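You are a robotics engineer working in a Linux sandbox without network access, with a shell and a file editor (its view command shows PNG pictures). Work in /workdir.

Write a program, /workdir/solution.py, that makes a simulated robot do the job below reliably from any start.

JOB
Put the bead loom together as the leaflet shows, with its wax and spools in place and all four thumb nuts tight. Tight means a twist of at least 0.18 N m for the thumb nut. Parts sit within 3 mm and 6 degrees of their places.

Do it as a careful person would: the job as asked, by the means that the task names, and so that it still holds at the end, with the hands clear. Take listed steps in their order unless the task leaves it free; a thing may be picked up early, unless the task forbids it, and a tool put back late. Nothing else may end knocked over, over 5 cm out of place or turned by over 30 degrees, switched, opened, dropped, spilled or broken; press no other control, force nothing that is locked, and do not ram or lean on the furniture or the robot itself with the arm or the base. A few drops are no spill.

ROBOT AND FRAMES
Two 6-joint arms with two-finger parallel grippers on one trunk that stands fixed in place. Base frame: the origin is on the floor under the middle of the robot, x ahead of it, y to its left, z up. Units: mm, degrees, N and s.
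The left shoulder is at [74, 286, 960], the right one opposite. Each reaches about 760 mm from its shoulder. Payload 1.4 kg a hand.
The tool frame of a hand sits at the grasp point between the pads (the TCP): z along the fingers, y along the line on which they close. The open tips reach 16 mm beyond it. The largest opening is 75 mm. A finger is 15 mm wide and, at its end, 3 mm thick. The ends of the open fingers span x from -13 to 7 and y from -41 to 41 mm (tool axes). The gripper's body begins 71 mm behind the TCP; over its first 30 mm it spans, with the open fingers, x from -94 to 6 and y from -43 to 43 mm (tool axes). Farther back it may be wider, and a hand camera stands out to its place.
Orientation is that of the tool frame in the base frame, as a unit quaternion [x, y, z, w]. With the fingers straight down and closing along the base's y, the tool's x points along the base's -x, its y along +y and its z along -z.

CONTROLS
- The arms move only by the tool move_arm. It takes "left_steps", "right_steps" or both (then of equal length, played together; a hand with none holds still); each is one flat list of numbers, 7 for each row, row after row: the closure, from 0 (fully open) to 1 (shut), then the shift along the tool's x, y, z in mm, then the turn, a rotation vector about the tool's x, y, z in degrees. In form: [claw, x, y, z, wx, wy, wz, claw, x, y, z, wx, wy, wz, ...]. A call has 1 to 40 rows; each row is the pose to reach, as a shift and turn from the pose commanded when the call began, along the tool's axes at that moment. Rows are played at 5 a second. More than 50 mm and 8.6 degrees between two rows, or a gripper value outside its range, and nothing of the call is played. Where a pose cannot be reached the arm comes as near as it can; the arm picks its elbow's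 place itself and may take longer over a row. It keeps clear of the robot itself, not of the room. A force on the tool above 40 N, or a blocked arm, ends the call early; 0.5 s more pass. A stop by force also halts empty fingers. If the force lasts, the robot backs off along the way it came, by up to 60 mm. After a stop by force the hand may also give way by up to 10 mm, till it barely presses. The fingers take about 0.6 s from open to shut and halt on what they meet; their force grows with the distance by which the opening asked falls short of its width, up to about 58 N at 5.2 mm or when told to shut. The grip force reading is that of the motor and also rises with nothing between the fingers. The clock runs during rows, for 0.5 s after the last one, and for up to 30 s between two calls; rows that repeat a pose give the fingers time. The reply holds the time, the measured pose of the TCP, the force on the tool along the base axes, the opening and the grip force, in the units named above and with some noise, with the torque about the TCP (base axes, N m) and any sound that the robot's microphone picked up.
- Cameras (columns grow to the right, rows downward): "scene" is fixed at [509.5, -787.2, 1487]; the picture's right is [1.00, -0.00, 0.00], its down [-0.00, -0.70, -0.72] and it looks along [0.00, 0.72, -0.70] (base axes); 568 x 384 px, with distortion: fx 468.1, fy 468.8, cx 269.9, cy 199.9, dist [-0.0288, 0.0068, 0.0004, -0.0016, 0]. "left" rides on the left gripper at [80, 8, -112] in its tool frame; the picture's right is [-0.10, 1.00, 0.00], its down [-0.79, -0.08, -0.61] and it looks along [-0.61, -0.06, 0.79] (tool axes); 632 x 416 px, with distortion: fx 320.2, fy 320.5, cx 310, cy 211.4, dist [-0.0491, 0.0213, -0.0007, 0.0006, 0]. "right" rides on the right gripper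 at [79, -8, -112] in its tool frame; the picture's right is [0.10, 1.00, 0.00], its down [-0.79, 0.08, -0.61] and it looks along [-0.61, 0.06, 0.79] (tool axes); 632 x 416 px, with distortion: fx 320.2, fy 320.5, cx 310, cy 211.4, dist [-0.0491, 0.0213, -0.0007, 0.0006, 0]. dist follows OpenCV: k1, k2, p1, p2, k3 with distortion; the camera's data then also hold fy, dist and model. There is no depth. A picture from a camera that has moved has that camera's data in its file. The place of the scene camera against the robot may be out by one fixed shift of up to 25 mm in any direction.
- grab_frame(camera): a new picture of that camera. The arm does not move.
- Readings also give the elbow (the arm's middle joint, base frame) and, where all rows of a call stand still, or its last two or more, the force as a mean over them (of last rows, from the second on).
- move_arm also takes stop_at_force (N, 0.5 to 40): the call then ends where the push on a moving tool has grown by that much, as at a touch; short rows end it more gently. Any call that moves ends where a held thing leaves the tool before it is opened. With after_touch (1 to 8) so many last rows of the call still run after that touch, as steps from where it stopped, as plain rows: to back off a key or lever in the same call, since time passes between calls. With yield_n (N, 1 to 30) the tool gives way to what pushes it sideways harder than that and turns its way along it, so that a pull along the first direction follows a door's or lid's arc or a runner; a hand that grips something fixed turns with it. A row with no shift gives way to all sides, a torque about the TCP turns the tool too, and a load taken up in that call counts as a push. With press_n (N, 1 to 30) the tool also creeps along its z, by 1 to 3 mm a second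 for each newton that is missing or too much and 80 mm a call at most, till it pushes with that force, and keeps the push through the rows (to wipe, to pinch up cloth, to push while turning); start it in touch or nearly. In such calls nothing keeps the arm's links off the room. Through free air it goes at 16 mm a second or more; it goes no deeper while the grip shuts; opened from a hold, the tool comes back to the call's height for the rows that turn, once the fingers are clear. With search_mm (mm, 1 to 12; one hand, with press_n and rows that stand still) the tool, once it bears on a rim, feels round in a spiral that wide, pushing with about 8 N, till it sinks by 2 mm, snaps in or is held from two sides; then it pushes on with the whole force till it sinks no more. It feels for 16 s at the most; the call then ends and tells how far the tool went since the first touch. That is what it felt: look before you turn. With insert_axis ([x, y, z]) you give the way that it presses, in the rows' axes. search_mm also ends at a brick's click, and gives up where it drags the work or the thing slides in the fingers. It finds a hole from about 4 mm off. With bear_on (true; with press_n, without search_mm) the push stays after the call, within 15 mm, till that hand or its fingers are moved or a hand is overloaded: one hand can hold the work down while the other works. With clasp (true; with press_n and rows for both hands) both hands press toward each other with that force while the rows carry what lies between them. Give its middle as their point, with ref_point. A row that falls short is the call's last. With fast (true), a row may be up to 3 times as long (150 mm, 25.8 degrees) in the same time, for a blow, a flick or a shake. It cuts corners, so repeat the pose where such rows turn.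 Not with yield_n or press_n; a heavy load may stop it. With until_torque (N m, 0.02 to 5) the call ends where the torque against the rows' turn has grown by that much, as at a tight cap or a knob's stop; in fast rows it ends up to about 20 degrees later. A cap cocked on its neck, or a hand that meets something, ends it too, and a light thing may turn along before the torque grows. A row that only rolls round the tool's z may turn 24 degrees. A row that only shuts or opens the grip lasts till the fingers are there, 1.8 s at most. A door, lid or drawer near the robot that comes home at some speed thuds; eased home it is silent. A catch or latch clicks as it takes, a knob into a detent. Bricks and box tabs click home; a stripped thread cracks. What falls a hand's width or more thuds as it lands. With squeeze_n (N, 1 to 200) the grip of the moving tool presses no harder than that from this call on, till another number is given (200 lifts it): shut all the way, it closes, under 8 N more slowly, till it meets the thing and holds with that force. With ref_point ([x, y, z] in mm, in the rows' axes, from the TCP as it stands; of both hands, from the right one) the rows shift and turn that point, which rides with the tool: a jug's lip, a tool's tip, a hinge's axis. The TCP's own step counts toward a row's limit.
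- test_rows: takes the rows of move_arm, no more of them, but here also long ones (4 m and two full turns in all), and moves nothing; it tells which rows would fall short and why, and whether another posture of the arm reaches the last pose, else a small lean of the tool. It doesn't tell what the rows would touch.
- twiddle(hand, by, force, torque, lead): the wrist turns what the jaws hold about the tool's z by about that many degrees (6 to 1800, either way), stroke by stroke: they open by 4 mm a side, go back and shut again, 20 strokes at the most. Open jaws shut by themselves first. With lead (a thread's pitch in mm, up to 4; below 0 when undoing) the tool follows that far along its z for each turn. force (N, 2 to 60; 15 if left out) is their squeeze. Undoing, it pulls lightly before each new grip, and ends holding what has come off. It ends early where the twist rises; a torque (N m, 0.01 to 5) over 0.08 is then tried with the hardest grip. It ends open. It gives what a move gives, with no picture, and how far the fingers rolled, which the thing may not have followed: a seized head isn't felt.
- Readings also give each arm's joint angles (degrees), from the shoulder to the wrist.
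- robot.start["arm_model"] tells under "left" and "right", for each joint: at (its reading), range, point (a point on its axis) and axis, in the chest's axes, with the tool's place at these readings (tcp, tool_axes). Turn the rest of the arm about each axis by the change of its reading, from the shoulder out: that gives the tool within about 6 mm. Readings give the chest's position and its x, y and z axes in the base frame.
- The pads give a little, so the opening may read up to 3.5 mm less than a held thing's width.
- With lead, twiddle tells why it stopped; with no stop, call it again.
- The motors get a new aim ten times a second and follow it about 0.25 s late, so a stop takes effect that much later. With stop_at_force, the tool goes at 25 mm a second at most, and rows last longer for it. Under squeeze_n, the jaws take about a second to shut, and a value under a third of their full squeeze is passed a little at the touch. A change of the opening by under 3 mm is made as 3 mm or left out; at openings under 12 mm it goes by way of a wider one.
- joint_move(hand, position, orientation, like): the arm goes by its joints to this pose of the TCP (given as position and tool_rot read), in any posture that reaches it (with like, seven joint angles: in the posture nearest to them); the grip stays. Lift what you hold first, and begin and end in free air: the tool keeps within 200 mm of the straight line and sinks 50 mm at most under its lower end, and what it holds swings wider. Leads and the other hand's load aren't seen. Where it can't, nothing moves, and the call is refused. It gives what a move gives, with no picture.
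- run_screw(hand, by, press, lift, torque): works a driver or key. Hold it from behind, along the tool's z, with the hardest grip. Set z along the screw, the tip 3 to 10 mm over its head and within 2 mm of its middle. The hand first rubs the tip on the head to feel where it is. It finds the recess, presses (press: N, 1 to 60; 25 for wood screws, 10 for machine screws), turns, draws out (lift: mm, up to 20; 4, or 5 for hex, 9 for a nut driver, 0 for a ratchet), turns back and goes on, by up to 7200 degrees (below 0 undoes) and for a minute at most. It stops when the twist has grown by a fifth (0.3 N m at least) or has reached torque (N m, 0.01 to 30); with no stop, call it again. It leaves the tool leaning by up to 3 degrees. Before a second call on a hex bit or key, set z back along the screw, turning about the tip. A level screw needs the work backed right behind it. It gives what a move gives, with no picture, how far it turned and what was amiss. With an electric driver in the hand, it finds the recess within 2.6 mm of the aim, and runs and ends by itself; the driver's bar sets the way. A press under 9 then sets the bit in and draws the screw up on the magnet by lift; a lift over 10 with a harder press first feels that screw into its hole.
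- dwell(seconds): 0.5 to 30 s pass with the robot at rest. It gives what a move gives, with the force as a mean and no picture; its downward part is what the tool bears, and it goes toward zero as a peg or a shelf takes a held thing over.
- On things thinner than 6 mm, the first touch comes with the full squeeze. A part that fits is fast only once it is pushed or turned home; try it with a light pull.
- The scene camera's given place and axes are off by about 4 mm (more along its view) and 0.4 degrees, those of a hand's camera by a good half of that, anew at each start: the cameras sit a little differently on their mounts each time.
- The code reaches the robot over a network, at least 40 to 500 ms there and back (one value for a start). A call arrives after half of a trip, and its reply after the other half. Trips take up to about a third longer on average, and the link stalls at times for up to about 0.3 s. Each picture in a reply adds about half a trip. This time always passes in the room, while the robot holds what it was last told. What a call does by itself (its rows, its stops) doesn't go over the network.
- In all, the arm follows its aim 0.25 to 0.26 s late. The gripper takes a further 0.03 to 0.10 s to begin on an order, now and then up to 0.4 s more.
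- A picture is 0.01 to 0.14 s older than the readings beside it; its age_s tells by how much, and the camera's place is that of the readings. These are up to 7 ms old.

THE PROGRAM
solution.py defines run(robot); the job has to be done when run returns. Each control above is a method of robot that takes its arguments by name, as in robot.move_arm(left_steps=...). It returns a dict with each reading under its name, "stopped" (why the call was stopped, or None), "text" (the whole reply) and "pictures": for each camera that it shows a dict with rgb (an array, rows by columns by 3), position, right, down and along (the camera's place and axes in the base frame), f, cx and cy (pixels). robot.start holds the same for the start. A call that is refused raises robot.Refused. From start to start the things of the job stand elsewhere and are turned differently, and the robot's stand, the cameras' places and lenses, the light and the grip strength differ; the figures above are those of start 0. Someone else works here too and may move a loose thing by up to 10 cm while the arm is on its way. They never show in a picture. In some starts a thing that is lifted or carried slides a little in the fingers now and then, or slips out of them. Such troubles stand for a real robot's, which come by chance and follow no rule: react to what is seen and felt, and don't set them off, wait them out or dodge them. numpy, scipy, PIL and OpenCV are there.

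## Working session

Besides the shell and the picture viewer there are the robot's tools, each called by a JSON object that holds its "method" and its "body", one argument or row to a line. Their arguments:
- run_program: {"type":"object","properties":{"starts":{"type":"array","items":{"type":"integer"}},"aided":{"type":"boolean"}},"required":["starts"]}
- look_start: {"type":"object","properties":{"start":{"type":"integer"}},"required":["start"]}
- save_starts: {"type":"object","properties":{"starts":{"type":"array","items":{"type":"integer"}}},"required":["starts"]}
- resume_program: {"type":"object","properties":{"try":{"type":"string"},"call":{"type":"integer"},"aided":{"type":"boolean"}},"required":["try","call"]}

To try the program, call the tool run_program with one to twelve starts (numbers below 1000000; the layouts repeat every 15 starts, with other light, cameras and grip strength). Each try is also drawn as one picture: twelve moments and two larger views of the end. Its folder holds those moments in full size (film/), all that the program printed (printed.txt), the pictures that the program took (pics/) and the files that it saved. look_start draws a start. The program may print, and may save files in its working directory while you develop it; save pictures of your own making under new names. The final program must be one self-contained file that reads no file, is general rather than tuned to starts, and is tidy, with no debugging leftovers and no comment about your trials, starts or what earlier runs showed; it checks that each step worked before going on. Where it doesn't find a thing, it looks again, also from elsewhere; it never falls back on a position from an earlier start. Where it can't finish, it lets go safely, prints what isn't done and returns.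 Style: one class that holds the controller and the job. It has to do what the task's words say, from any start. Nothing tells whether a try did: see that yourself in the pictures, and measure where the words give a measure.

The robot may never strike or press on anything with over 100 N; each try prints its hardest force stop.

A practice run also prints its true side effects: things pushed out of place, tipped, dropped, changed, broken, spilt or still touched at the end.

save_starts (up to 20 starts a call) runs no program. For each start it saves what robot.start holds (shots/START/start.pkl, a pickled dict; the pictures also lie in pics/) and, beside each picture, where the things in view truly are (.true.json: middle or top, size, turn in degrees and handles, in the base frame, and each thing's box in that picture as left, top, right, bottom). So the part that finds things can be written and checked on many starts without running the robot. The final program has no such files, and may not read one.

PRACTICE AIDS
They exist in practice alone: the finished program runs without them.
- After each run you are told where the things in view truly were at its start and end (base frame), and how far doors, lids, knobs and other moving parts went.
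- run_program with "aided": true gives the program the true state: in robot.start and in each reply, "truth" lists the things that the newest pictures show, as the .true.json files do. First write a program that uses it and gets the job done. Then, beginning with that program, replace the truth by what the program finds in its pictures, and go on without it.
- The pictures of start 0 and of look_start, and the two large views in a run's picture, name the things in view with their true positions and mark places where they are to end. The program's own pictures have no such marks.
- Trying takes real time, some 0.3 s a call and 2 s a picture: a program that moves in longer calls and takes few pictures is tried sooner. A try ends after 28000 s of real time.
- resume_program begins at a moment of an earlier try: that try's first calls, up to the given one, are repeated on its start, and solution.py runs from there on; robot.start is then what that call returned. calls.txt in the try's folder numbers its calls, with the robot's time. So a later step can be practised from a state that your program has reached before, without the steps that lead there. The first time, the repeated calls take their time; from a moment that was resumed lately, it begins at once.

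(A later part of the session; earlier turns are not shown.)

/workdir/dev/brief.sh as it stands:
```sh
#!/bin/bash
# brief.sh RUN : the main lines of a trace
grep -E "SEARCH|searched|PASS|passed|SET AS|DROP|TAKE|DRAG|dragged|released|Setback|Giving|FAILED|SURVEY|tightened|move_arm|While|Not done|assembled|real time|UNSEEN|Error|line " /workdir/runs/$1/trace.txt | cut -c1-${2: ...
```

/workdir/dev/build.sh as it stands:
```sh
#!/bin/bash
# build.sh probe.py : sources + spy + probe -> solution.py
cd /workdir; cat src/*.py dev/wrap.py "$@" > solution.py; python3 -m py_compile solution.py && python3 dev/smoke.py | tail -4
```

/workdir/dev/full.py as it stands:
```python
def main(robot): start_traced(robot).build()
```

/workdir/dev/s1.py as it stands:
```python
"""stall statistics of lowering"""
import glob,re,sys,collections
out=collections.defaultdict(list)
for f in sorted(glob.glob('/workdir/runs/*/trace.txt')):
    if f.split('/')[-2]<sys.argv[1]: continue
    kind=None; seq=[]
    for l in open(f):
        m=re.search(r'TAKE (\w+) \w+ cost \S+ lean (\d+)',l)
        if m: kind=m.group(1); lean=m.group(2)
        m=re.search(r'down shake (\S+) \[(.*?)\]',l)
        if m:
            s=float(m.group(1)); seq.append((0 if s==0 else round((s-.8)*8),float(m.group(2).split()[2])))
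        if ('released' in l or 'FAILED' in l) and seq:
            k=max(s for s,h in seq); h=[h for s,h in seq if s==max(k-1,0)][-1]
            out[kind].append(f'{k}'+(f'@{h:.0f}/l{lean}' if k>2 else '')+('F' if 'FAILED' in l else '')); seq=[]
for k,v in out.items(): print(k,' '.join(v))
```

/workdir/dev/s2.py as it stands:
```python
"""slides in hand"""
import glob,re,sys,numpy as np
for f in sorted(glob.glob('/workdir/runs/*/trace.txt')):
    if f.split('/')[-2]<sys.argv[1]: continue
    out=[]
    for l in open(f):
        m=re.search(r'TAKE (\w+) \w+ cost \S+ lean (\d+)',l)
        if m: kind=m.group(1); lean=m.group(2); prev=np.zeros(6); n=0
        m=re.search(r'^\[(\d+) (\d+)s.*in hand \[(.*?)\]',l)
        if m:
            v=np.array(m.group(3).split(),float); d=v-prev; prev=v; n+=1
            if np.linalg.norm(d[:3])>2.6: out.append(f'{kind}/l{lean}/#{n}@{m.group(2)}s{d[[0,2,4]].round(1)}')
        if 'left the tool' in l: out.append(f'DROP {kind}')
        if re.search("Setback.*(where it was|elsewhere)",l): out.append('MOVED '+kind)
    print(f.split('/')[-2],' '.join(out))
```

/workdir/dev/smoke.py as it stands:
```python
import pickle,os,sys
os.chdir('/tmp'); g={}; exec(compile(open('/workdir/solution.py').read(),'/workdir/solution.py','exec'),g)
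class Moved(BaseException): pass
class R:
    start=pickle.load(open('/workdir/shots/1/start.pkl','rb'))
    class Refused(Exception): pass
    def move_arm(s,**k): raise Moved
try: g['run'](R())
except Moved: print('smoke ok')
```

```bash
cd /workdir/dev; python3 s1.py 043; python3 s2.py 043 | cut -c1-330; for s in 42 43 51; do grep -B11 -A6 "LOWER FAILED" ../runs/043_start$s/trace.txt | cut -c1-175 | grep -v "CHECK"; echo; done
```

```text
wax 1 0 1 1 0 0 1 0 0 0 0 0
spool 1 2F 0 2F 1 1 0 1 0 0 1 0 0 0 0 1 0 0 0 0 2F 1 1 0 1 1 0
side 1 0 0 0 1 0 0 0 0 1 0 1 0 1 0 2 0 1 0 1 1 0 1 1
roller 0 0 0 0 0 0 0 0 0 0 0 0 0 0 0 0 0 0 0 0 0 0 0 0 0
comb 1 1 0 0 0 0 0 1 0 1 2F 0 0 0 0 0 0 0 0 0 0 0 0 1 0
nut 1 0 0 0 0 0 0 0 0 0 1 0 0 1 0 1 2F 2F 2 0 1 1 0 0 0 1 2 0 0 0 1 0 1 0 2F 2F 2 1 0 1 0 1 1 0 1 0 1 1 0 0 0 0 1
nut180 0
043_start42 spool/l26/#1@158s[ 1.2  3.1 -1. ] side/l32/#1@228s[-0.   3.8  0.4]
043_start43 side/l20/#1@257s[ 0.4  4.6 -0.4]
043_start44 DROP nut
043_start45 wax/l14/#1@54s[ 2.7  4.2 -0.8] spool/l20/#1@101s[ 2.3  3.3 -0.5] spool/l26/#1@147s[ 2.5  4.1 -0.8] comb/l38/#1@540s[ 5.7  0.6 -0. ]
043_start46 spool/l20/#1@142s[ 2.4  3.8 -0.8]
043_start47 wax/l32/#1@48s[ 2.   3.  -0.9] spool/l20/#1@83s[ 3.3  2.9 -0.3] spool/l38/#1@120s[ 1.8  3.6 -2. ] comb/l50/#1@501s[ 4.6 -1.6  0.3]
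043_start48 spool/l14/#1@89s[ 2.4  1.2 -0.8] spool/l50/#1@133s[ 0.8  3.5 -2. ] MOVED comb
043_start49 side/l14/#2@176s[ 1.1 -2.6 -2.4] comb/l38/#1@482s[ 3.8  2.1 -0.1]
043_start50 wax/l26/#1@49s[ 2.4  3.3 -0.7] roller/l38/#1@433s[0.3 3.1 0.7]
043_start51 side/l44/#2@350s[ 1.5  6.  -2.6]
043_start52 side/l38/#1@172s[1.  4.6 0.1] comb/l32/#1@399s[-1.2 -2.5  0.1] nut/l44/#1@630s[-1.8 -2.3  0.4]
043_start53 side/l20/#1@190s[ 1.6  3.3 -0.1] comb/l26/#2@392s[-1.1 -5.7  2.6]
[74 158s]     load 0.36/131 0.61/125* 0.60/123  in hand [ 1.2 -0.2  3.1 -0.3 -1.  -0. ] rel [304.6 -72.   46.5] a0.7 bed None ([377.0, -180.0, 825.0], 79.0, 1)
[74 158s]   taken, width 25.8 ([377.0, -180.0, 825.0], 79.0, 1)
[76 164s]     load 0.62/125* 0.61/124 0.61/124  in hand [ 1.  -0.2  3.3 -0.2 -1.1 -0. ] rel [ 1.7  2.5 52.5] a0.9 bed 0.66 ([454.0, 121.0, 831.0], 120.0, 1)
[78 168s]     load 0.60/123* 0.60/125 0.60/125  in hand [ 1.  -0.1  3.3 -0.2 -1.  -0. ] rel [ 0.3  2.7 34.4] a0.2 bed 0.65 ([454.0, 122.0, 813.0], 121.0, 1)
[80 172s]     load 0.44/124 0.58/128* 0.59/128  in hand [ 0.1 -0.1  1.9 -0.1 -1.9  0. ] rel [-1.4 -1.6 28.9] a0.6 bed 0.64 ([451.0, 123.0, 807.0], 117.0, 1)
[81 175s]       down shake 0.0 [ 0.4  1.9 23.3] a0.2 F [-5.0, 2.1, 2.4] ([455.0, 121.0, 802.0], 117.0, 1)
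[82 176s]       down shake 0.0 [ 1.7  3.3 21.7] a0.6 F [0.6, 0.9, 0.7] ([456.0, 120.0, 800.0], 117.0, 1)
[83 177s]       down shake 0.0 [ 1.9  3.3 21.8] a1.2 F [3.3, -1.0, 2.8] ([456.0, 120.0, 800.0], 117.0, 0)
[84 180s]       down shake 0.925 [ 1.5  3.3 21.6] a1.8 F [0.0, 0.1, 2.9] ([456.0, 120.0, 800.0], 117.0, 1)
[85 180s]     load 0.65/129* 0.65/128 0.65/128  in hand [ 0.2 -0.1  1.8 -0.  -1.8  0. ] rel [ 1.6  4.1 21.9] a1.8 bed 0.63 ([456.0, 120.0, 800.0], 117.0, 1)
[86 184s]       down shake 1.05 [ 1.2  3.7 22.2] a2.1 F [1.3, -0.7, 2.2] ([456.0, 121.0, 800.0], 117.0, 1)
[86 184s]   LOWER FAILED
[88 186s]     load 0.58/128* 0.59/128 0.59/128  in hand [ 0.3 -0.   1.7 -0.  -1.8  0. ] rel [ 1.3  2.9 36.6] a1.6 bed 0.64 ([455.0, 121.0, 815.0], 117.0, 0)
[90 190s]     load 0.60/128* 0.59/128 0.59/128  in hand [ 0.3 -0.   1.7  0.  -1.9  0. ] rel [ 0.2  1.5 34.9] a0.3 bed 0.66 ([454.0, 122.0, 813.0], 118.0, 1)
[91 193s]       down shake 0.0 [ 1.4 -0.5 30.1] a0.4 F [2.8, -1.4, 0.4] ([452.0, 121.0, 808.0], 117.0, 1)
[92 194s]       down shake 0.0 [ 0.4  1.2 25.5] a0.3 F [-0.5, 0.2, 0.3] ([454.0, 121.0, 804.0], 117.0, 1)
[93 196s]       down shake 0.0 [-0.2 -0.  20.2] a0.4 F [0.9, -0.8, 1.7] ([452.0, 122.0, 798.0], 117.0, 1)
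[94 197s]       down shake 0.0 [-0.3  0.5 15.4] a0.5 F [6.5, -4.6, -0.7] ([453.0, 121.0, 793.0], 117.0, 1)

[45 79s]     load 0.75/123* 0.75/122 0.75/122  in hand [ 1.3 -0.  -0.  -0.1 -0.6  0. ] rel [ 312.6 -108.1   47.9] a0.8 bed None ([254.0, -569.0, 827.0], 71.0, 0)
[45 79s]   taken, width 26.1 ([254.0, -569.0, 827.0], 71.0, 0)
[48 87s]     load 0.74/123* 0.76/120 0.76/120  in hand [ 1.6  0.   0.2  0.  -1.  -0. ] rel [-1.6 -1.4 49.6] a0.6 bed 0.75 ([358.0, -260.0, 830.0], -79.0, 1)
[50 91s]     load 0.74/123* 0.74/122 0.75/122  in hand [ 1.6  0.1  0.3  0.  -1.1 -0. ] rel [-0.7 -0.2 33.1] a0.1 bed 0.72 ([360.0, -261.0, 813.0], -79.0, 2)
[51 93s]       down shake 0.0 [ 0.4  0.8 27.8] a0.2 F [0.0, 0.6, 1.0] ([360.0, -261.0, 808.0], -79.0, 2)
[52 94s]       down shake 0.0 [ 0.4 -0.4 22.7] a0.1 F [-0.4, 0.2, 0.5] ([359.0, -262.0, 803.0], -79.0, 2)
[53 95s]       down shake 0.0 [ 0.2  0.5 19.3] a0.2 F [-0.9, 0.5, 3.8] ([360.0, -261.0, 800.0], -79.0, 1)
[54 96s]       down shake 0.0 [-0.3  0.5 19.4] a0.2 F [0.3, 0.3, 4.8] ([360.0, -261.0, 800.0], -79.0, 1)
[55 98s]       down shake 0.925 [ 0.2  0.6 19.4] a0.4 F [1.3, 1.5, 5.1] ([360.0, -261.0, 800.0], -79.0, 2)
[56 98s]     load 0.73/122 0.75/122* 0.76/123  in hand [ 1.1 -0.   0.4 -0.1 -0.6 -0. ] rel [ 0.6  0.  20. ] a0.7 bed 0.73 ([360.0, -261.0, 800.0], -79.0, 2)
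[57 101s]       down shake 1.05 [ 0.7  0.3 19.4] a0.7 F [-0.2, 1.4, 5.7] ([360.0, -261.0, 800.0], -79.0, 2)
[57 101s]   LOWER FAILED
[59 103s]     load 0.73/122* 0.73/122 0.74/122  in hand [ 1.1  0.   0.7 -0.  -0.8 -0. ] rel [ 1.7 -1.2 38.3] a0.5 bed 0.73 ([359.0, -262.0, 818.0], -79.0, 2)
[61 106s]     load 0.74/122* 0.74/122 0.74/122  in hand [ 1.   0.   0.8 -0.  -0.9 -0. ] rel [-0.1 -1.5 33.2] a0.3 bed 0.73 ([358.0, -261.0, 813.0], -79.0, 1)
[62 108s]       down shake 0.0 [-0.5  1.3 26.9] a0.2 F [-3.3, -0.8, 1.5] ([360.0, -260.0, 807.0], -79.0, 1)
[63 110s]       down shake 0.0 [-0.1  0.3 21.8] a0.2 F [-0.4, 0.0, 0.3] ([360.0, -260.0, 802.0], -79.0, 1)
[64 110s]       down shake 0.0 [-0.1  1.4 18.9] a0.3 F [3.0, 0.9, 3.7] ([360.0, -260.0, 799.0], -79.0, 1)
[65 111s]       down shake 0.0 [-1.1  1.1 18.3] a0.4 F [1.7, 0.8, 4.3] ([360.0, -260.0, 798.0], -79.0, 1)

[46 82s]     load 0.78/125* 0.77/125 0.77/124  in hand [ 1.3 -0.2  0.2 -0.1 -0.4  0. ] rel [ 203.6 -131.5   45.7] a0.4 bed 0.75 ([335.0, -7.0, 825.0], -3.0, 0)
[46 82s]   taken, width 26.2 ([335.0, -7.0, 825.0], -3.0, 0)
[48 90s]     load 0.72/124* 0.73/125 0.74/126  in hand [ 1.5 -0.2  0.3 -0.  -0.6  0. ] rel [ 2.8  2.5 52.1] a0.4 bed 0.74 ([468.0, 195.0, 832.0], -141.0, 1)
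[50 93s]     load 0.74/124* 0.75/125 0.74/125  in hand [ 1.5 -0.1  0.4  0.  -0.7 -0. ] rel [-0.4  1.9 34.1] a0.3 bed 0.74 ([468.0, 198.0, 814.0], -141.0, 1)
[51 95s]       down shake 0.0 [ 0.9  0.6 29.6] a0.3 F [0.7, 0.0, 0.3] ([467.0, 198.0, 810.0], -141.0, 1)
[52 96s]       down shake 0.0 [ 0.1 -0.6 25.6] a0.3 F [1.4, -1.1, 0.8] ([466.0, 199.0, 805.0], -141.0, 1)
[53 97s]       down shake 0.0 [ 0.1 -0.5 21. ] a0.3 F [-2.8, 1.9, 0.9] ([466.0, 199.0, 801.0], -141.0, 1)
[54 98s]       down shake 0.0 [-0.4  0.4 19.9] a0.5 F [0.6, -0.1, 2.9] ([466.0, 198.0, 800.0], -141.0, 1)
[55 101s]       down shake 0.925 [-0.5  0.6 19.8] a0.5 F [0.1, -1.0, 2.9] ([467.0, 198.0, 800.0], -141.0, 1)
[56 101s]     load 0.77/125* 0.77/125 0.78/124  in hand [ 1.5 -0.1  0.5  0.  -0.9 -0. ] rel [-0.8  1.  20.4] a0.6 bed 0.74 ([467.0, 198.0, 800.0], -141.0, 1)
[57 104s]       down shake 1.05 [-0.8  0.7 20.3] a0.6 F [1.6, -0.4, 3.9] ([466.0, 198.0, 800.0], -141.0, 1)
[57 104s]   LOWER FAILED
[59 106s]     load 0.76/125* 0.75/125 0.75/124  in hand [ 1.5 -0.1  0.5  0.  -0.9 -0. ] rel [-1.2  0.  36.7] a0.6 bed 0.73 ([466.0, 199.0, 816.0], -141.0, 1)
[61 109s]     load 0.76/124* 0.76/125 0.75/124  in hand [ 1.6 -0.1  0.6  0.  -1.  -0. ] rel [ 0.7 -0.3 33. ] a0.1 bed 0.75 ([465.0, 197.0, 813.0], -141.0, 1)
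[62 111s]       down shake 0.0 [ 0.7  0.7 28.9] a0.1 F [0.1, -0.3, 4.5] ([466.0, 196.0, 809.0], -141.0, 1)
[63 112s]       down shake 0.0 [ 0.8  1.5 26.1] a0.2 F [-0.2, -0.4, 0.9] ([467.0, 196.0, 806.0], -141.0, 1)
[64 113s]       down shake 0.0 [ 0.5 -0.2 22.4] a0.2 F [7.4, -1.9, -0.6] ([465.0, 197.0, 802.0], -141.0, 1)
[65 114s]       down shake 0.0 [-0.8 -0.4 19.3] a0.1 F [-8.9, 1.0, 1.3] ([466.0, 198.0, 799.0], -141.0, 1)
```

```bash
cd /workdir; dev/build.sh dev/trace.py dev/full.py
```

```text
real time 5 cpu 7
smoke ok
```

{"method": "run_program", "body": {
  "starts": [54,55,56,57,58,59,60,61,62,63,64,65],
  "aided": true
}}

```text
start 54: the program ran to its end; ended at 1172 s after 719 calls; force stops 0; side effects: none; picture: runs/044_start54/film.png
truly, at the start (base frame, mm): loom bed middle [397.0, 186.0, 784.0], turned -93.0 degrees; thread wax middle [264.0, -126.0, 750.0], turned 19.0 degrees; warp spool middle [283.0, 192.0, 760.0], turned -179.0 degrees; loom side middle [576.0, 355.0, 763.0], turned -79.0 degrees; warp roller middle [341.0, 501.0, 763.0], turned -72.0 degrees; comb bar middle [514.0, -153.0, 749.0], turned -12.0 degrees; warp spool middle [439.0, -8.0, 760.0], turned 177.0 degrees; loom side middle [589.0, -3.0, 763.0], turned -79.0 degrees; warp roller middle [360.0, 444.0, 763.0], turned -72.0 degrees; comb bar middle [444.0, -254.0, 749.0], turned -92.0 degrees; thumb nut middle [575.0, 173.0, 748.0], turned -129.0 degrees; thumb nut middle [275.0, 124.0, 748.0], turned -49.0 degrees; thumb nut middle [330.0, -91.0, 748.0], turned -174.0 degrees; thumb nut middle [316.0, -25.0, 748.0], turned -126.0 degrees; roller rest middle [350.0, 473.0, 753.0], turned -72.0 degrees
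truly, at the end (base frame, mm): loom bed middle [399.0, 186.0, 784.0], turned -92.0 degrees; thread wax middle [399.0, 187.0, 768.0], turned 8.0 degrees; warp spool middle [401.0, 236.0, 778.0], turned 161.0 degrees; loom side middle [349.0, 188.0, 781.0], turned 87.0 degrees; warp roller middle [393.0, 69.0, 789.0], turned -92.0 degrees; comb bar middle [403.0, 266.0, 813.0], turned 88.0 degrees; warp spool middle [396.0, 137.0, 778.0], turned 169.0 degrees; loom side middle [449.0, 184.0, 781.0], turned -92.0 degrees; warp roller middle [405.0, 304.0, 789.0], turned -93.0 degrees; comb bar middle [395.0, 107.0, 813.0], turned -93.0 degrees; thumb nut middle [445.0, 104.0, 824.0], turned 173.0 degrees; thumb nut middle [352.0, 268.0, 824.0], turned 6.0 degrees; thumb nut middle [345.0, 109.0, 824.0], turned 3.0 degrees; roller rest middle [350.0, 472.0, 753.0], turned -72.0 degrees
The loom is assembled.
real time 1648 cpu 153

start 55: the program ran to its end; ended at 1392 s after 783 calls; force stops 0; side effects: none; picture: runs/044_start55/film.png
truly, at the start (base frame, mm): loom bed middle [423.0, 48.0, 784.0], turned -46.0 degrees; thread wax middle [468.0, -243.0, 750.0], turned 130.0 degrees; warp spool middle [483.0, -170.0, 760.0], turned 139.0 degrees; loom side middle [373.0, 300.0, 763.0], turned -60.0 degrees; warp roller middle [206.0, 214.0, 763.0], turned -52.0 degrees; comb bar middle [638.0, -69.0, 749.0], turned 27.0 degrees; warp spool middle [530.0, -261.0, 760.0], turned -78.0 degrees; loom side middle [620.0, 71.0, 763.0], turned 139.0 degrees; warp roller middle [243.0, 167.0, 763.0], turned -52.0 degrees; comb bar middle [599.0, -356.0, 749.0], turned -77.0 degrees; thumb nut middle [388.0, -68.0, 748.0], turned 41.0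 degrees; thumb nut middle [264.0, -7.0, 748.0], turned 65.0 degrees; thumb nut middle [316.0, -100.0, 748.0], turned 18.0 degrees; thumb nut middle [582.0, -155.0, 748.0], turned 14.0 degrees; roller rest middle [224.0, 191.0, 753.0], turned -52.0 degrees
truly, at the end (base frame, mm): loom bed middle [425.0, 49.0, 784.0], turned -47.0 degrees; thread wax middle [424.0, 50.0, 768.0], turned 133.0 degrees; warp spool middle [458.0, 14.0, 778.0], turned -177.0 degrees; loom side middle [389.0, 15.0, 781.0], turned -47.0 degrees; warp roller middle [504.0, -38.0, 789.0], turned -47.0 degrees; comb bar middle [371.0, 108.0, 813.0], turned 133.0 degrees; warp spool middle [391.0, 85.0, 778.0], turned -42.0 degrees; loom side middle [462.0, 83.0, 781.0], turned 133.0 degrees; warp roller middle [345.0, 134.0, 789.0], turned -47.0 degrees; comb bar middle [479.0, -10.0, 813.0], turned -47.0 degrees; thumb nut middle [334.0, 74.0, 824.0], turned 28.0 degrees; thumb nut middle [407.0, 142.0, 824.0], turned -9.0 degrees; thumb nut middle [443.0, -43.0, 824.0], turned 13.0 degrees; thumb nut middle [516.0, 25.0, 824.0], turned 12.0 degrees; sealed bead pot middle [389.0, 629.0, 779.0], turned -45.0 degrees; sealed bead pot middle [318.0, 686.0, 779.0], turned -45.0 degrees
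[26] move_arm stopped in row 4 (right hand): the held thing left the tool; the commanded pose is now the measured one ['stopped in row 4 (right hand):
Setback: the arm was stopped on its way.
The loom is assembled.
real time 1947 cpu 160

start 56: the program ran to its end; ended at 1597 s after 932 calls; force stops 0; side effects: none; picture: runs/044_start56/film.png
truly, at the start (base frame, mm): loom bed middle [410.0, -10.0, 784.0], turned -90.0 degrees; thread wax middle [255.0, -15.0, 750.0], turned -139.0 degrees; warp spool middle [359.0, -344.0, 760.0], turned 79.0 degrees; loom side middle [579.0, 248.0, 763.0], turned 59.0 degrees; warp roller middle [330.0, 322.0, 763.0], turned -81.0 degrees; comb bar middle [357.0, -438.0, 749.0], turned -139.0 degrees; warp spool middle [246.0, -249.0, 760.0], turned 147.0 degrees; loom side middle [527.0, -259.0, 763.0], turned -97.0 degrees; warp roller middle [339.0, 263.0, 763.0], turned -81.0 degrees; comb bar middle [624.0, -253.0, 749.0], turned -164.0 degrees; thumb nut middle [267.0, -141.0, 748.0], turned -174.0 degrees; thumb nut middle [250.0, -194.0, 748.0], turned 87.0 degrees; thumb nut middle [429.0, -208.0, 748.0], turned 37.0 degrees; thumb nut middle [345.0, -235.0, 748.0], turned 144.0 degrees; roller rest middle [334.0, 293.0, 753.0], turned -81.0 degrees
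truly, at the end (base frame, mm): loom bed middle [409.0, -11.0, 784.0], turned -90.0 degrees; thread wax middle [409.0, -11.0, 768.0], turned 82.0 degrees; warp spool middle [409.0, -60.0, 778.0], turned 144.0 degrees; loom side middle [459.0, -12.0, 781.0], turned -90.0 degrees; warp roller middle [408.0, 106.0, 789.0], turned -90.0 degrees; comb bar middle [409.0, -91.0, 813.0], turned -90.0 degrees; warp spool middle [409.0, 38.0, 778.0], turned -15.0 degrees; loom side middle [359.0, -11.0, 781.0], turned -90.0 degrees; warp roller middle [408.0, -130.0, 789.0], turned -90.0 degrees; comb bar middle [408.0, 69.0, 813.0], turned -90.0 degrees; thumb nut middle [459.0, 69.0, 824.0], turned -149.0 degrees; thumb nut middle [359.0, 69.0, 824.0], turned -93.0 degrees; thumb nut middle [359.0, -91.0, 824.0], turned -174.0 degrees; thumb nut middle [459.0, -91.0, 824.0], turned -93.0 degrees; roller rest middle [334.0, 293.0, 753.0], turned -81.0 degrees
[56 104s]   LOWER FAILED
[67 120s]   LOWER FAILED
[78 136s]   LOWER FAILED
[214 356s]   LOWER FAILED
Setback: the roller doesn't sit in its place.
Setback: a roller can't be reached.
Setback: a roller can't be found.
Setback: a roller can't be found.
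The loom is assembled.
real time 2051 cpu 220

start 57: the program ran to its end; ended at 1285 s after 748 calls; force stops 0; side effects: none; picture: runs/044_start57/film.png
truly, at the start (base frame, mm): loom bed middle [452.0, 73.0, 784.0], turned -91.0 degrees; thread wax middle [318.0, 72.0, 750.0], turned -132.0 degrees; warp spool middle [377.0, -181.0, 760.0], turned 79.0 degrees; loom side middle [632.0, 291.0, 763.0], turned 83.0 degrees; warp roller middle [479.0, 357.0, 763.0], turned -92.0 degrees; comb bar middle [409.0, -380.0, 749.0], turned 98.0 degrees; warp spool middle [308.0, -261.0, 760.0], turned -69.0 degrees; loom side middle [597.0, -27.0, 763.0], turned -101.0 degrees; warp roller middle [477.0, 297.0, 763.0], turned -92.0 degrees; comb bar middle [498.0, -235.0, 749.0], turned -128.0 degrees; thumb nut middle [295.0, -145.0, 748.0], turned 24.0 degrees; thumb nut middle [573.0, 161.0, 748.0], turned -103.0 degrees; thumb nut middle [335.0, 143.0, 748.0], turned -112.0 degrees; thumb nut middle [380.0, -267.0, 748.0], turned -118.0 degrees; roller rest middle [478.0, 328.0, 753.0], turned -92.0 degrees
truly, at the end (base frame, mm): loom bed middle [454.0, 73.0, 784.0], turned -90.0 degrees; thread wax middle [453.0, 73.0, 768.0], turned -137.0 degrees; warp spool middle [454.0, 122.0, 778.0], turned 106.0 degrees; loom side middle [503.0, 72.0, 781.0], turned -90.0 degrees; loom side middle [404.0, 73.0, 781.0], turned -90.0 degrees; warp roller middle [455.0, 190.0, 789.0], turned -90.0 degrees; comb bar middle [454.0, 153.0, 813.0], turned -90.0 degrees; thumb nut middle [504.0, 153.0, 824.0], turned -142.0 degrees; thumb nut middle [404.0, 153.0, 824.0], turned -99.0 degrees; roller rest middle [475.0, 328.0, 753.0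], turned -91.0 degrees
[178] move_arm stopped in row 5 (left hand): the held thing left the tool; the commanded pose is now the measured one ['stopped in row 5 (left hand): 
Setback: the arm was stopped.
[517] move_arm stopped in row 5 (left hand): the held thing left the tool; the commanded pose is now the measured one ['stopped in row 5 (left hand): 
Setback: the arm was stopped.
The loom is assembled.
real time 1773 cpu 161

start 58: the program ran to its end; ended at 1231 s after 698 calls; force stops 0; side effects: none; picture: runs/044_start58/film.png
truly, at the start (base frame, mm): loom bed middle [360.0, -210.0, 784.0], turned -90.0 degrees; thread wax middle [258.0, -475.0, 750.0], turned 11.0 degrees; warp spool middle [385.0, -558.0, 760.0], turned -30.0 degrees; loom side middle [537.0, -26.0, 763.0], turned 91.0 degrees; warp roller middle [298.0, 121.0, 763.0], turned -100.0 degrees; comb bar middle [397.0, -447.0, 749.0], turned 64.0 degrees; warp spool middle [255.0, -571.0, 760.0], turned 71.0 degrees; loom side middle [520.0, -321.0, 763.0], turned -94.0 degrees; warp roller middle [287.0, 62.0, 763.0], turned -100.0 degrees; comb bar middle [485.0, -563.0, 749.0], turned 177.0 degrees; thumb nut middle [241.0, -224.0, 748.0], turned -4.0 degrees; thumb nut middle [209.0, -410.0, 748.0], turned 148.0 degrees; thumb nut middle [217.0, -278.0, 748.0], turned 119.0 degrees; thumb nut middle [241.0, -148.0, 748.0], turned -104.0 degrees; roller rest middle [293.0, 93.0, 753.0], turned -100.0 degrees
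truly, at the end (base frame, mm): loom bed middle [360.0, -210.0, 784.0], turned -90.0 degrees; thread wax middle [360.0, -210.0, 768.0], turned -66.0 degrees; warp spool middle [360.0, -259.0, 778.0], turned 2.0 degrees; loom side middle [410.0, -211.0, 781.0], turned 90.0 degrees; warp roller middle [358.0, -94.0, 789.0], turned -90.0 degrees; comb bar middle [360.0, -290.0, 813.0], turned 91.0 degrees; warp spool middle [359.0, -161.0, 778.0], turned 149.0 degrees; loom side middle [310.0, -211.0, 781.0], turned 90.0 degrees; warp roller middle [361.0, -329.0, 789.0], turned -90.0 degrees; comb bar middle [359.0, -130.0, 813.0], turned -90.0 degrees; thumb nut middle [310.0, -291.0, 824.0], turned -45.0 degrees; thumb nut middle [410.0, -130.0, 824.0], turned -89.0 degrees; thumb nut middle [310.0, -131.0, 824.0], turned 91.0 degrees; thumb nut middle [410.0, -290.0, 824.0], turned 150.0 degrees; roller rest middle [292.0, 92.0, 753.0], turned -101.0 degrees
[75 143s]   LOWER FAILED
[85 159s]   LOWER FAILED
[95 175s]   LOWER FAILED
Setback: the nut stands elsewhere.
[254 465s]   LOWER FAILED
The loom is assembled.
real time 1781 cpu 150

start 59: the program ran to its end; ended at 912 s after 433 calls; force stops 0; side effects: none; picture: runs/044_start59/film.png
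truly, at the start (base frame, mm): loom bed middle [455.0, 70.0, 784.0], turned -81.0 degrees; thread wax middle [551.0, -235.0, 750.0], turned 178.0 degrees; warp spool middle [357.0, -370.0, 760.0], turned -14.0 degrees; loom side middle [667.0, 314.0, 763.0], turned -95.0 degrees; warp roller middle [465.0, 362.0, 763.0], turned -92.0 degrees; comb bar middle [485.0, -183.0, 749.0], turned -93.0 degrees; warp spool middle [359.0, -283.0, 760.0], turned 103.0 degrees; loom side middle [645.0, -144.0, 763.0], turned -99.0 degrees; warp roller middle [464.0, 302.0, 763.0], turned -92.0 degrees; comb bar middle [550.0, -355.0, 749.0], turned 88.0 degrees; thumb nut middle [649.0, 30.0, 748.0], turned 119.0 degrees; thumb nut middle [310.0, 95.0, 748.0], turned -70.0 degrees; thumb nut middle [321.0, -184.0, 748.0], turned -107.0 degrees; thumb nut middle [307.0, -75.0, 748.0], turned -114.0 degrees; roller rest middle [464.0, 333.0, 753.0], turned -92.0 degrees
truly, at the end (base frame, mm): loom bed middle [455.0, 69.0, 784.0], turned -81.0 degrees; thread wax middle [456.0, 69.0, 768.0], turned -142.0 degrees; warp spool middle [464.0, 21.0, 778.0], turned -134.0 degrees; loom side middle [505.0, 78.0, 781.0], turned 99.0 degrees; warp roller middle [476.0, -47.0, 789.0], turned -80.0 degrees; comb bar middle [485.0, -183.0, 749.0], turned -93.0 degrees; warp spool middle [448.0, 118.0, 778.0], turned 83.0 degrees; loom side middle [406.0, 61.0, 781.0], turned -80.0 degrees; warp roller middle [423.0, 242.0, 753.0], turned 90.0 degrees; comb bar middle [550.0, -355.0, 749.0], turned 88.0 degrees; thumb nut middle [649.0, 30.0, 748.0], turned 119.0 degrees; thumb nut middle [310.0, 95.0, 748.0], turned -70.0 degrees; thumb nut middle [307.0, -75.0, 748.0], turned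 -114.0 degrees; roller rest middle [460.0, 332.0, 753.0], turned -93.0 degrees
[156] move_arm stopped in row 5 (left hand): the held thing left the tool; the commanded pose is now the measured one ['stopped in row 5 (left hand): 
Setback: the arm was stopped.
[193] move_arm stopped in row 5 (left hand): the held thing left the tool; the commanded pose is now the measured one ['stopped in row 5 (left hand): 
Setback: the arm was stopped.
[211] move_arm stopped in row 7 (left hand): the held thing left the tool; the commanded pose is now the measured one ['stopped in row 7 (left hand): 
Setback: the arm was stopped on its way.
Setback: a roller can't be found.
Setback: a roller can't be found.
Giving up: a roller can't be found.
Not done: 1 x roller not in place; 2 x comb not in place; 4 x nut not in place; 4 x nut not tight.
real time 854 cpu 155

start 60: the program ran to its end; ended at 1286 s after 777 calls; force stops 0; side effects: none; picture: runs/044_start60/film.png
truly, at the start (base frame, mm): loom bed middle [443.0, -31.0, 784.0], turned -47.0 degrees; thread wax middle [547.0, -338.0, 750.0], turned -150.0 degrees; warp spool middle [621.0, -196.0, 760.0], turned -11.0 degrees; loom side middle [507.0, 104.0, 763.0], turned 126.0 degrees; warp roller middle [222.0, 193.0, 763.0], turned -70.0 degrees; comb bar middle [729.0, -364.0, 749.0], turned -179.0 degrees; warp spool middle [603.0, -286.0, 760.0], turned -105.0 degrees; loom side middle [540.0, 189.0, 763.0], turned -46.0 degrees; warp roller middle [243.0, 136.0, 763.0], turned -70.0 degrees; comb bar middle [671.0, -89.0, 749.0], turned -132.0 degrees; thumb nut middle [299.0, -42.0, 748.0], turned -47.0 degrees; thumb nut middle [310.0, -118.0, 748.0], turned 111.0 degrees; thumb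 nut middle [448.0, -235.0, 748.0], turned 70.0 degrees; thumb nut middle [760.0, -183.0, 748.0], turned -40.0 degrees; roller rest middle [232.0, 165.0, 753.0], turned -70.0 degrees; leaflet middle [686.0, 236.0, 873.0], turned -48.0 degrees
truly, at the end (base frame, mm): loom bed middle [442.0, -31.0, 784.0], turned -48.0 degrees; thread wax middle [443.0, -31.0, 768.0], turned -113.0 degrees; warp spool middle [474.0, -68.0, 778.0], turned 13.0 degrees; loom side middle [405.0, -66.0, 781.0], turned 132.0 degrees; warp roller middle [362.0, 54.0, 789.0], turned -48.0 degrees; comb bar middle [497.0, -91.0, 813.0], turned -48.0 degrees; warp spool middle [409.0, 5.0, 778.0], turned -69.0 degrees; loom side middle [480.0, 2.0, 781.0], turned -48.0 degrees; warp roller middle [522.0, -118.0, 789.0], turned -48.0 degrees; comb bar middle [389.0, 27.0, 813.0], turned -48.0 degrees; thumb nut middle [426.0, 62.0, 824.0], turned 110.0 degrees; thumb nut middle [352.0, -5.0, 824.0], turned -70.0 degrees; thumb nut middle [459.0, -124.0, 824.0], turned 45.0 degrees; thumb nut middle [533.0, -57.0, 824.0], turned -52.0 degrees; sealed bead pot middle [389.0, 615.0, 779.0], turned -45.0 degrees; sealed bead pot middle [460.0, 559.0, 779.0], turned -46.0 degrees
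Setback: the comb has slid too far in the fingers.
[620 1032s]   LOWER FAILED
[631 1048s]   LOWER FAILED
The loom is assembled.
real time 1845 cpu 173

start 61: the program ran to its end; ended at 1313 s after 720 calls; force stops 0; side effects: none; picture: runs/044_start61/film.png
truly, at the start (base frame, mm): loom bed middle [460.0, 240.0, 784.0], turned -90.0 degrees; thread wax middle [546.0, 45.0, 750.0], turned -18.0 degrees; warp spool middle [334.0, 98.0, 760.0], turned -72.0 degrees; loom side middle [652.0, 281.0, 763.0], turned 102.0 degrees; warp roller middle [379.0, 563.0, 763.0], turned -78.0 degrees; comb bar middle [425.0, -4.0, 749.0], turned 158.0 degrees; warp spool middle [397.0, -113.0, 760.0], turned -139.0 degrees; loom side middle [620.0, -57.0, 763.0], turned 91.0 degrees; warp roller middle [391.0, 504.0, 763.0], turned -78.0 degrees; comb bar middle [468.0, -208.0, 749.0], turned 103.0 degrees; thumb nut middle [313.0, 378.0, 748.0], turned 86.0 degrees; thumb nut middle [300.0, 285.0, 748.0], turned -147.0 degrees; thumb nut middle [317.0, 232.0, 748.0], turned -59.0 degrees; thumb nut middle [308.0, -18.0, 748.0], turned -84.0 degrees; roller rest middle [385.0, 534.0, 753.0], turned -78.0 degrees
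truly, at the end (base frame, mm): loom bed middle [459.0, 239.0, 784.0], turned -90.0 degrees; warp spool middle [459.0, 289.0, 778.0], turned 162.0 degrees; loom side middle [409.0, 240.0, 781.0], turned 90.0 degrees; warp roller middle [458.0, 122.0, 789.0], turned -90.0 degrees; comb bar middle [460.0, 320.0, 813.0], turned -90.0 degrees; warp spool middle [459.0, 190.0, 778.0], turned -109.0 degrees; loom side middle [509.0, 239.0, 781.0], turned 90.0 degrees; warp roller middle [461.0, 358.0, 789.0], turned -90.0 degrees; comb bar middle [459.0, 160.0, 813.0], turned 90.0 degrees; thumb nut middle [509.0, 319.0, 824.0], turned -81.0 degrees; thumb nut middle [408.0, 160.0, 824.0], turned 65.0 degrees; thumb nut middle [409.0, 320.0, 824.0], turned 99.0 degrees; roller rest middle [385.0, 532.0, 753.0], turned -78.0 degrees
Setback: the comb stands elsewhere.
Setback: the comb stands elsewhere.
The loom is assembled.
real time 1694 cpu 156

start 62: the program ran to its end; ended at 1388 s after 783 calls; force stops 0; side effects: none; picture: runs/044_start62/film.png
truly, at the start (base frame, mm): loom bed middle [453.0, -17.0, 784.0], turned -41.0 degrees; thread wax middle [652.0, -390.0, 750.0], turned 45.0 degrees; warp spool middle [653.0, -100.0, 760.0], turned -63.0 degrees; loom side middle [560.0, 146.0, 763.0], turned 139.0 degrees; warp roller middle [266.0, 207.0, 763.0], turned -39.0 degrees; comb bar middle [706.0, -283.0, 749.0], turned -24.0 degrees; warp spool middle [571.0, -333.0, 760.0], turned 131.0 degrees; loom side middle [620.0, 7.0, 763.0], turned -44.0 degrees; warp roller middle [313.0, 170.0, 763.0], turned -39.0 degrees; comb bar middle [675.0, -223.0, 749.0], turned -45.0 degrees; thumb nut middle [515.0, -228.0, 748.0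], turned 165.0 degrees; thumb nut middle [563.0, -256.0, 748.0], turned -68.0 degrees; thumb nut middle [471.0, 145.0, 748.0], turned 71.0 degrees; thumb nut middle [634.0, -342.0, 748.0], turned 143.0 degrees; roller rest middle [289.0, 189.0, 753.0], turned -39.0 degrees
truly, at the end (base frame, mm): loom bed middle [452.0, -17.0, 784.0], turned -42.0 degrees; thread wax middle [452.0, -17.0, 768.0], turned 87.0 degrees; warp spool middle [488.0, -50.0, 778.0], turned -69.0 degrees; loom side middle [419.0, -56.0, 781.0], turned 138.0 degrees; warp roller middle [365.0, 60.0, 789.0], turned -42.0 degrees; comb bar middle [512.0, -70.0, 813.0], turned -42.0 degrees; warp spool middle [416.0, 15.0, 778.0], turned 174.0 degrees; loom side middle [486.0, 20.0, 781.0], turned -42.0 degrees; warp roller middle [540.0, -97.0, 789.0], turned -42.0 degrees; comb bar middle [394.0, 36.0, 813.0], turned -42.0 degrees; thumb nut middle [359.0, -1.0, 824.0], turned 6.0 degrees; thumb nut middle [478.0, -108.0, 824.0], turned 96.0 degrees; thumb nut middle [426.0, 73.0, 824.0], turned -156.0 degrees; thumb nut middle [545.0, -34.0, 824.0], turned 146.0 degrees; sealed bead pot middle [389.0, 615.0, 779.0], turned -45.0 degrees; sealed bead pot middle [460.0, 559.0, 779.0], turned -45.0 degrees
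The loom is assembled.
real time 1836 cpu 162

start 63: the program ran to its end; ended at 1477 s after 801 calls; force stops 0; side effects: none; picture: runs/044_start63/film.png
truly, at the start (base frame, mm): loom bed middle [462.0, 23.0, 784.0], turned 132.0 degrees; thread wax middle [494.0, -273.0, 750.0], turned -11.0 degrees; warp spool middle [313.0, -128.0, 760.0], turned 122.0 degrees; loom side middle [444.0, 218.0, 763.0], turned 144.0 degrees; warp roller middle [207.0, 233.0, 763.0], turned -57.0 degrees; comb bar middle [593.0, -210.0, 749.0], turned -35.0 degrees; warp spool middle [720.0, -207.0, 760.0], turned 71.0 degrees; loom side middle [660.0, -16.0, 763.0], turned -44.0 degrees; warp roller middle [240.0, 183.0, 763.0], turned -57.0 degrees; comb bar middle [651.0, -415.0, 749.0], turned -120.0 degrees; thumb nut middle [293.0, 16.0, 748.0], turned 124.0 degrees; thumb nut middle [287.0, -76.0, 748.0], turned 44.0 degrees; thumb nut middle [337.0, -21.0, 748.0], turned 59.0 degrees; thumb nut middle [373.0, -59.0, 748.0], turned 96.0 degrees; roller rest middle [223.0, 209.0, 753.0], turned -57.0 degrees
truly, at the end (base frame, mm): loom bed middle [461.0, 25.0, 784.0], turned 132.0 degrees; thread wax middle [462.0, 25.0, 768.0], turned 0.0 degrees; warp spool middle [429.0, 62.0, 778.0], turned 146.0 degrees; loom side middle [424.0, -9.0, 781.0], turned 132.0 degrees; warp roller middle [540.0, -65.0, 789.0], turned -48.0 degrees; comb bar middle [408.0, 84.0, 813.0], turned -49.0 degrees; warp spool middle [493.0, -12.0, 778.0], turned 70.0 degrees; loom side middle [499.0, 58.0, 781.0], turned -48.0 degrees; warp roller middle [384.0, 112.0, 789.0], turned -48.0 degrees; comb bar middle [514.0, -36.0, 813.0], turned -49.0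 degrees; thumb nut middle [445.0, 118.0, 824.0], turned 79.0 degrees; thumb nut middle [477.0, -68.0, 824.0], turned -146.0 degrees; thumb nut middle [371.0, 51.0, 824.0], turned -143.0 degrees; thumb nut middle [552.0, -2.0, 824.0], turned 47.0 degrees; sealed bead pot middle [353.0, 651.0, 779.0], turned -45.0 degrees; sealed bead pot middle [424.0, 594.0, 779.0], turned -45.0 degrees
[26] move_arm stopped in row 6 (right hand): the held thing left the tool; the commanded pose is now the measured one ['stopped in row 6 (right hand):
Setback: the arm was stopped on its way.
The loom is assembled.
real time 1960 cpu 165

start 64: the program ran to its end; ended at 1342 s after 692 calls; force stops 0; side effects: none; picture: runs/044_start64/film.png
truly, at the start (base frame, mm): loom bed middle [404.0, -9.0, 784.0], turned 128.0 degrees; thread wax middle [570.0, -300.0, 750.0], turned 127.0 degrees; warp spool middle [615.0, -386.0, 760.0], turned -62.0 degrees; loom side middle [410.0, 271.0, 763.0], turned 125.0 degrees; warp roller middle [242.0, 235.0, 763.0], turned -37.0 degrees; comb bar middle [614.0, -228.0, 749.0], turned -153.0 degrees; warp spool middle [520.0, -247.0, 760.0], turned -127.0 degrees; loom side middle [664.0, -8.0, 763.0], turned -48.0 degrees; warp roller middle [290.0, 199.0, 763.0], turned -37.0 degrees; comb bar middle [657.0, -134.0, 749.0], turned 49.0 degrees; thumb nut middle [406.0, -214.0, 748.0], turned -85.0 degrees; thumb nut middle [292.0, -83.0, 748.0], turned -37.0 degrees; thumb nut middle [508.0, 107.0, 748.0], turned 175.0 degrees; thumb nut middle [679.0, -304.0, 748.0], turned -132.0 degrees; roller rest middle [265.0, 217.0, 753.0], turned -37.0 degrees; leaflet middle [722.0, 210.0, 873.0], turned -45.0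 degrees
truly, at the end (base frame, mm): loom bed middle [404.0, -9.0, 784.0], turned 128.0 degrees; thread wax middle [403.0, -10.0, 768.0], turned 172.0 degrees; warp spool middle [373.0, 29.0, 778.0], turned -5.0 degrees; loom side middle [365.0, -41.0, 781.0], turned 129.0 degrees; warp roller middle [330.0, 82.0, 789.0], turned -51.0 degrees; comb bar middle [453.0, -73.0, 813.0], turned -52.0 degrees; warp spool middle [435.0, -48.0, 778.0], turned 85.0 degrees; loom side middle [444.0, 22.0, 781.0], turned -52.0 degrees; warp roller middle [477.0, -103.0, 789.0], turned -51.0 degrees; comb bar middle [354.0, 54.0, 813.0], turned 128.0 degrees; thumb nut middle [315.0, 22.0, 824.0], turned 87.0 degrees; thumb nut middle [414.0, -103.0, 824.0], turned -50.0 degrees; thumb nut middle [393.0, 85.0, 824.0], turned 139.0 degrees; thumb nut middle [493.0, -41.0, 824.0], turned -131.0 degrees; sealed bead pot middle [354.0, 651.0, 779.0], turned -45.0 degrees; sealed bead pot middle [424.0, 594.0, 779.0], turned -45.0 degrees
Setback: the nut stands elsewhere.
The loom is assembled.
real time 1820 cpu 138

start 65: the program ran to its end; ended at 1281 s after 710 calls; force stops 0; side effects: none; picture: runs/044_start65/film.png
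truly, at the start (base frame, mm): loom bed middle [470.0, -133.0, 784.0], turned -102.0 degrees; thread wax middle [609.0, -461.0, 750.0], turned -80.0 degrees; warp spool middle [348.0, -485.0, 760.0], turned 162.0 degrees; loom side middle [617.0, -28.0, 763.0], turned -87.0 degrees; warp roller middle [469.0, 175.0, 763.0], turned -87.0 degrees; comb bar middle [401.0, -360.0, 749.0], turned 109.0 degrees; warp spool middle [534.0, -549.0, 760.0], turned 95.0 degrees; loom side middle [655.0, -377.0, 763.0], turned 16.0 degrees; warp roller middle [472.0, 115.0, 763.0], turned -87.0 degrees; comb bar middle [425.0, -574.0, 749.0], turned -85.0 degrees; thumb nut middle [299.0, -40.0, 748.0], turned 18.0 degrees; thumb nut middle [308.0, -311.0, 748.0], turned -92.0 degrees; thumb nut middle [328.0, -423.0, 748.0], turned 82.0 degrees; thumb nut middle [316.0, -134.0, 748.0], turned 73.0 degrees; roller rest middle [470.0, 146.0, 753.0], turned -87.0 degrees
truly, at the end (base frame, mm): loom bed middle [469.0, -133.0, 784.0], turned -102.0 degrees; thread wax middle [469.0, -134.0, 768.0], turned -38.0 degrees; warp spool middle [459.0, -182.0, 778.0], turned -145.0 degrees; loom side middle [420.0, -124.0, 781.0], turned -102.0 degrees; warp roller middle [494.0, -19.0, 789.0], turned -102.0 degrees; comb bar middle [451.0, -212.0, 813.0], turned 78.0 degrees; warp spool middle [478.0, -86.0, 778.0], turned 150.0 degrees; loom side middle [518.0, -144.0, 781.0], turned 78.0 degrees; warp roller middle [445.0, -250.0, 789.0], turned -102.0 degrees; comb bar middle [486.0, -56.0, 813.0], turned -102.0 degrees; thumb nut middle [501.0, -222.0, 824.0], turned 4.0 degrees; thumb nut middle [403.0, -202.0, 824.0], turned 29.0 degrees; thumb nut middle [436.0, -45.0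, 824.0], turned -85.0 degrees; thumb nut middle [534.0, -65.0, 824.0], turned 32.0 degrees; roller rest middle [470.0, 143.0, 753.0], turned -87.0 degrees
Setback: the nut isn't where it was.
The loom is assembled.
real time 1786 cpu 141
```

```bash
cd /workdir; for d in runs/044_start*; do echo -n "$d: "; grep -h "tightened" $d/trace.txt | sed -E 's/.*tightened ([0-9.]+).*PAST SEAT ([-0-9.]+).*/\1:\2/' | tr '\n' ' '; echo; done; for s in 55 57 59 63; do echo == $s; dev/brief.sh 044_start$s 210 | grep -B1 -A5 "left the tool" | sed 's/the held thing left.*/LEFT/' | grep -v Setback; done
```

```text
runs/044_start54: 2440.0:35.0 2232.0:32.0 2240.0:33.0 2236.0:38.0 
runs/044_start55: 2340.0:31.0 2432.0:40.0 2228.0:27.0 2236.0:28.0 
runs/044_start56: 2440.0:40.0 2236.0:28.0 2288.0:29.0 2252.0:28.0 
runs/044_start57: 2224.0:30.0 2236.0:31.0 2236.0:31.0 2240.0:31.0 
runs/044_start58: 2288.0:37.0 2232.0:27.0 2232.0:28.0 2236.0:31.0 
runs/044_start59: 
runs/044_start60: 2244.0:26.0 2232.0:22.0 2224.0:23.0 2244.0:28.0 
runs/044_start61: 2236.0:27.0 2236.0:31.0 2224.0:27.0 2240.0:30.0 
runs/044_start62: 2220.0:27.0 2232.0:25.0 2244.0:27.0 2240.0:26.0 
runs/044_start63: 2248.0:24.0 2300.0:22.0 2248.0:23.0 2236.0:25.0 
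runs/044_start64: 2232.0:31.0 2228.0:33.0 2224.0:31.0 2228.0:31.0 
runs/044_start65: 2232.0:29.0 2224.0:29.0 2228.0:29.0 2236.0:32.0 
== 55
[16 34s] TAKE wax right cost 1.1 lean 14 grip [-5.  0. 26.] askew  at [ 467. -244.  740.] -> seat [0. 0.] true ([468.0, -243.0, 750.0], 130.0, 0)
      [26] move_arm stopped in row 4 (right hand): LEFT
[27 54s] SEARCH wax [([461.0, -200.0, 750.0], 156.0, 0)]
[29 57s]   searched [(0, [460.0, -200.0, 740.0], 0, np.float64(0.67))] [([461.0, -200.0, 750.0], 156.0, 0)]
[29 57s] TAKE wax right cost 1.1 lean 14 grip [-5.  0. 26.] askew  at [ 460. -200.  740.] -> seat [0. 0.] true ([461.0, -200.0, 750.0], 156.0, 0)
[53 99s]   released bed70 res75 sid76 sid80 com78 ([423.0, 49.0, 768.0], 133.0, 0) bed [([423.0, 48.0, 784.0], -46.0, 0)]
== 57
[170 299s] TAKE roller left cost 1.1 lean 20 grip [-6.  0.  8.] askew [0. 0.] at [477. 359. 762.] -> seat [118.   0.] true ([478.0, 357.0, 763.0], -92.0, 9)
      [178] move_arm stopped in row 5 (left hand): LEFT
[180 318s] SEARCH roller [([475.0, 357.0, 763.0], -91.0, 9), ([454.0, 190.0, 789.0], -91.0, 27)]
[182 320s]   searched [(0, [473.0, 359.0, 762.0], -1, None)] [([475.0, 357.0, 763.0], -91.0, 9), ([454.0, 190.0, 789.0], -91.0, 27)]
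[182 320s] TAKE roller left cost 2.6 lean 20 grip [-6.  0.  8.] askew [0. 0.] at [473. 359. 762.] -> seat [118.   0.] true ([475.0, 357.0, 763.0], -91.0, 9)
[210 364s]   released bed68 com75 ([451.0, -46.0, 789.0], -91.0, 9) bed [([452.0, 73.0, 784.0], -91.0, 0)]
--
[506 858s] TAKE nut left cost 1.1 lean 0 grip [-3.  0. 22.] askew  at [333. 143. 740.] -> seat [-80. -50.] true ([335.0, 143.0, 748.0], -112.0, 0)
      [517] move_arm stopped in row 5 (left hand): LEFT
[519 889s] SEARCH nut [([403.0, -7.0, 824.0], 61.0, 0), ([573.0, 161.0, 748.0], -103.0, 0), ([342.0, 151.0, 750.0], -127.0, 47), ([503.0, -8.0, 824.0], -53.0, 0)]
[521 892s]   searched [(50, [343.0, 153.0, 740.0], 22, np.float64(0.75)), (0, [572.0, 162.0, 740.0], 0, np.float64(0.78))] [([403.0, -7.0, 824.0], 61.0, 0), ([573.0, 161.0, 748.0], -103.0, 0), ([342.0, 151.0, 7
[521 892s] TAKE nut50 left cost 5.9 lean 20 grip [-6.  0. 24.] askew [0. 0.] at [343. 153. 740.] -> SPOT  true ([342.0, 151.0, 750.0], -127.0, 47)
[530 912s] SET ASIDE left
== 59
[147 264s] TAKE roller left cost 0.8 lean 8 grip [-4.  0.  8.] askew [0. 0.] at [466. 306. 762.] -> seat [-118.    0.] true ([464.0, 302.0, 763.0], -92.0, 8)
      [156] move_arm stopped in row 5 (left hand): LEFT
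[158 288s] SEARCH roller [([465.0, 362.0, 763.0], -92.0, 9), ([461.0, 303.0, 763.0], -92.0, 9)]
[160 290s]   searched [(0, [463.0, 306.0, 763.0], -2, None), (0, [468.0, 366.0, 762.0], -2, np.float64(0.59))] [([465.0, 362.0, 763.0], -92.0, 9), ([461.0, 303.0, 763.0], -92.0, 9)]
[160 290s] TAKE roller left cost 1.1 lean 20 grip [-6.  0.  8.] askew [0. 0.] at [468. 366. 762.] -> seat [118.   0.] true ([465.0, 362.0, 763.0], -92.0, 9)
[183 328s]   released bed72 com72 com82 ([476.0, -47.0, 789.0], -80.0, 10) bed [([455.0, 69.0, 784.0], -81.0, 0)]
[183 328s] TAKE roller left cost 1.5 lean 32 grip [-7.  0.  8.] askew [0. 0.] at [463. 306. 762.] -> seat [-118.    0.] true ([461.0, 302.0, 763.0], -92.0, 9)
      [193] move_arm stopped in row 5 (left hand): LEFT
[195 354s] SEARCH roller [([476.0, -47.0, 789.0], -80.0, 10), ([456.0, 302.0, 763.0], -92.0, 9)]
[200 365s]   searched [(0, [459.0, 306.0, 762.0], -2, None)] [([476.0, -47.0, 789.0], -80.0, 10), ([456.0, 302.0, 763.0], -92.0, 9)]
[200 365s] TAKE roller left cost 1.5 lean 8 grip [-24.   0.   8.] askew [0. 0.] at [459. 306. 762.] -> seat [-118.    0.] true ([456.0, 302.0, 763.0], -92.0, 9)
      [211] move_arm stopped in row 7 (left hand): LEFT
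[212 390s] SEARCH roller [([476.0, -47.0, 789.0], -80.0, 9), ([423.0, 242.0, 753.0], 90.0, 109)]
[285 555s]   searched [] [([476.0, -47.0, 789.0], -80.0, 9), ([423.0, 242.0, 753.0], 90.0, 109)]
[285 555s] SEARCH roller [([476.0, -47.0, 789.0], -80.0, 9), ([423.0, 242.0, 753.0], 90.0, 109)]
== 63
[16 34s] TAKE wax right cost 1.2 lean 20 grip [-6.  0. 26.] askew  at [ 496. -275.  740.] -> seat [0. 0.] true ([494.0, -273.0, 750.0], -11.0, 0)
      [26] move_arm stopped in row 6 (right hand): LEFT
[28 58s] SEARCH wax [([511.0, -287.0, 756.0], 14.0, 90)]
[30 60s]   searched [(90, [512.0, -289.0, 740.0], 105, np.float64(0.72))] [([511.0, -287.0, 756.0], 14.0, 90)]
[30 60s] TAKE wax90 right cost 1.9 lean 34 grip [ 2.  0. 27.] askew [0. 0.] at [ 512. -289.  740.] -> SPOT  true ([511.0, -287.0, 756.0], 14.0, 90)
[39 78s] SET ASIDE right
```

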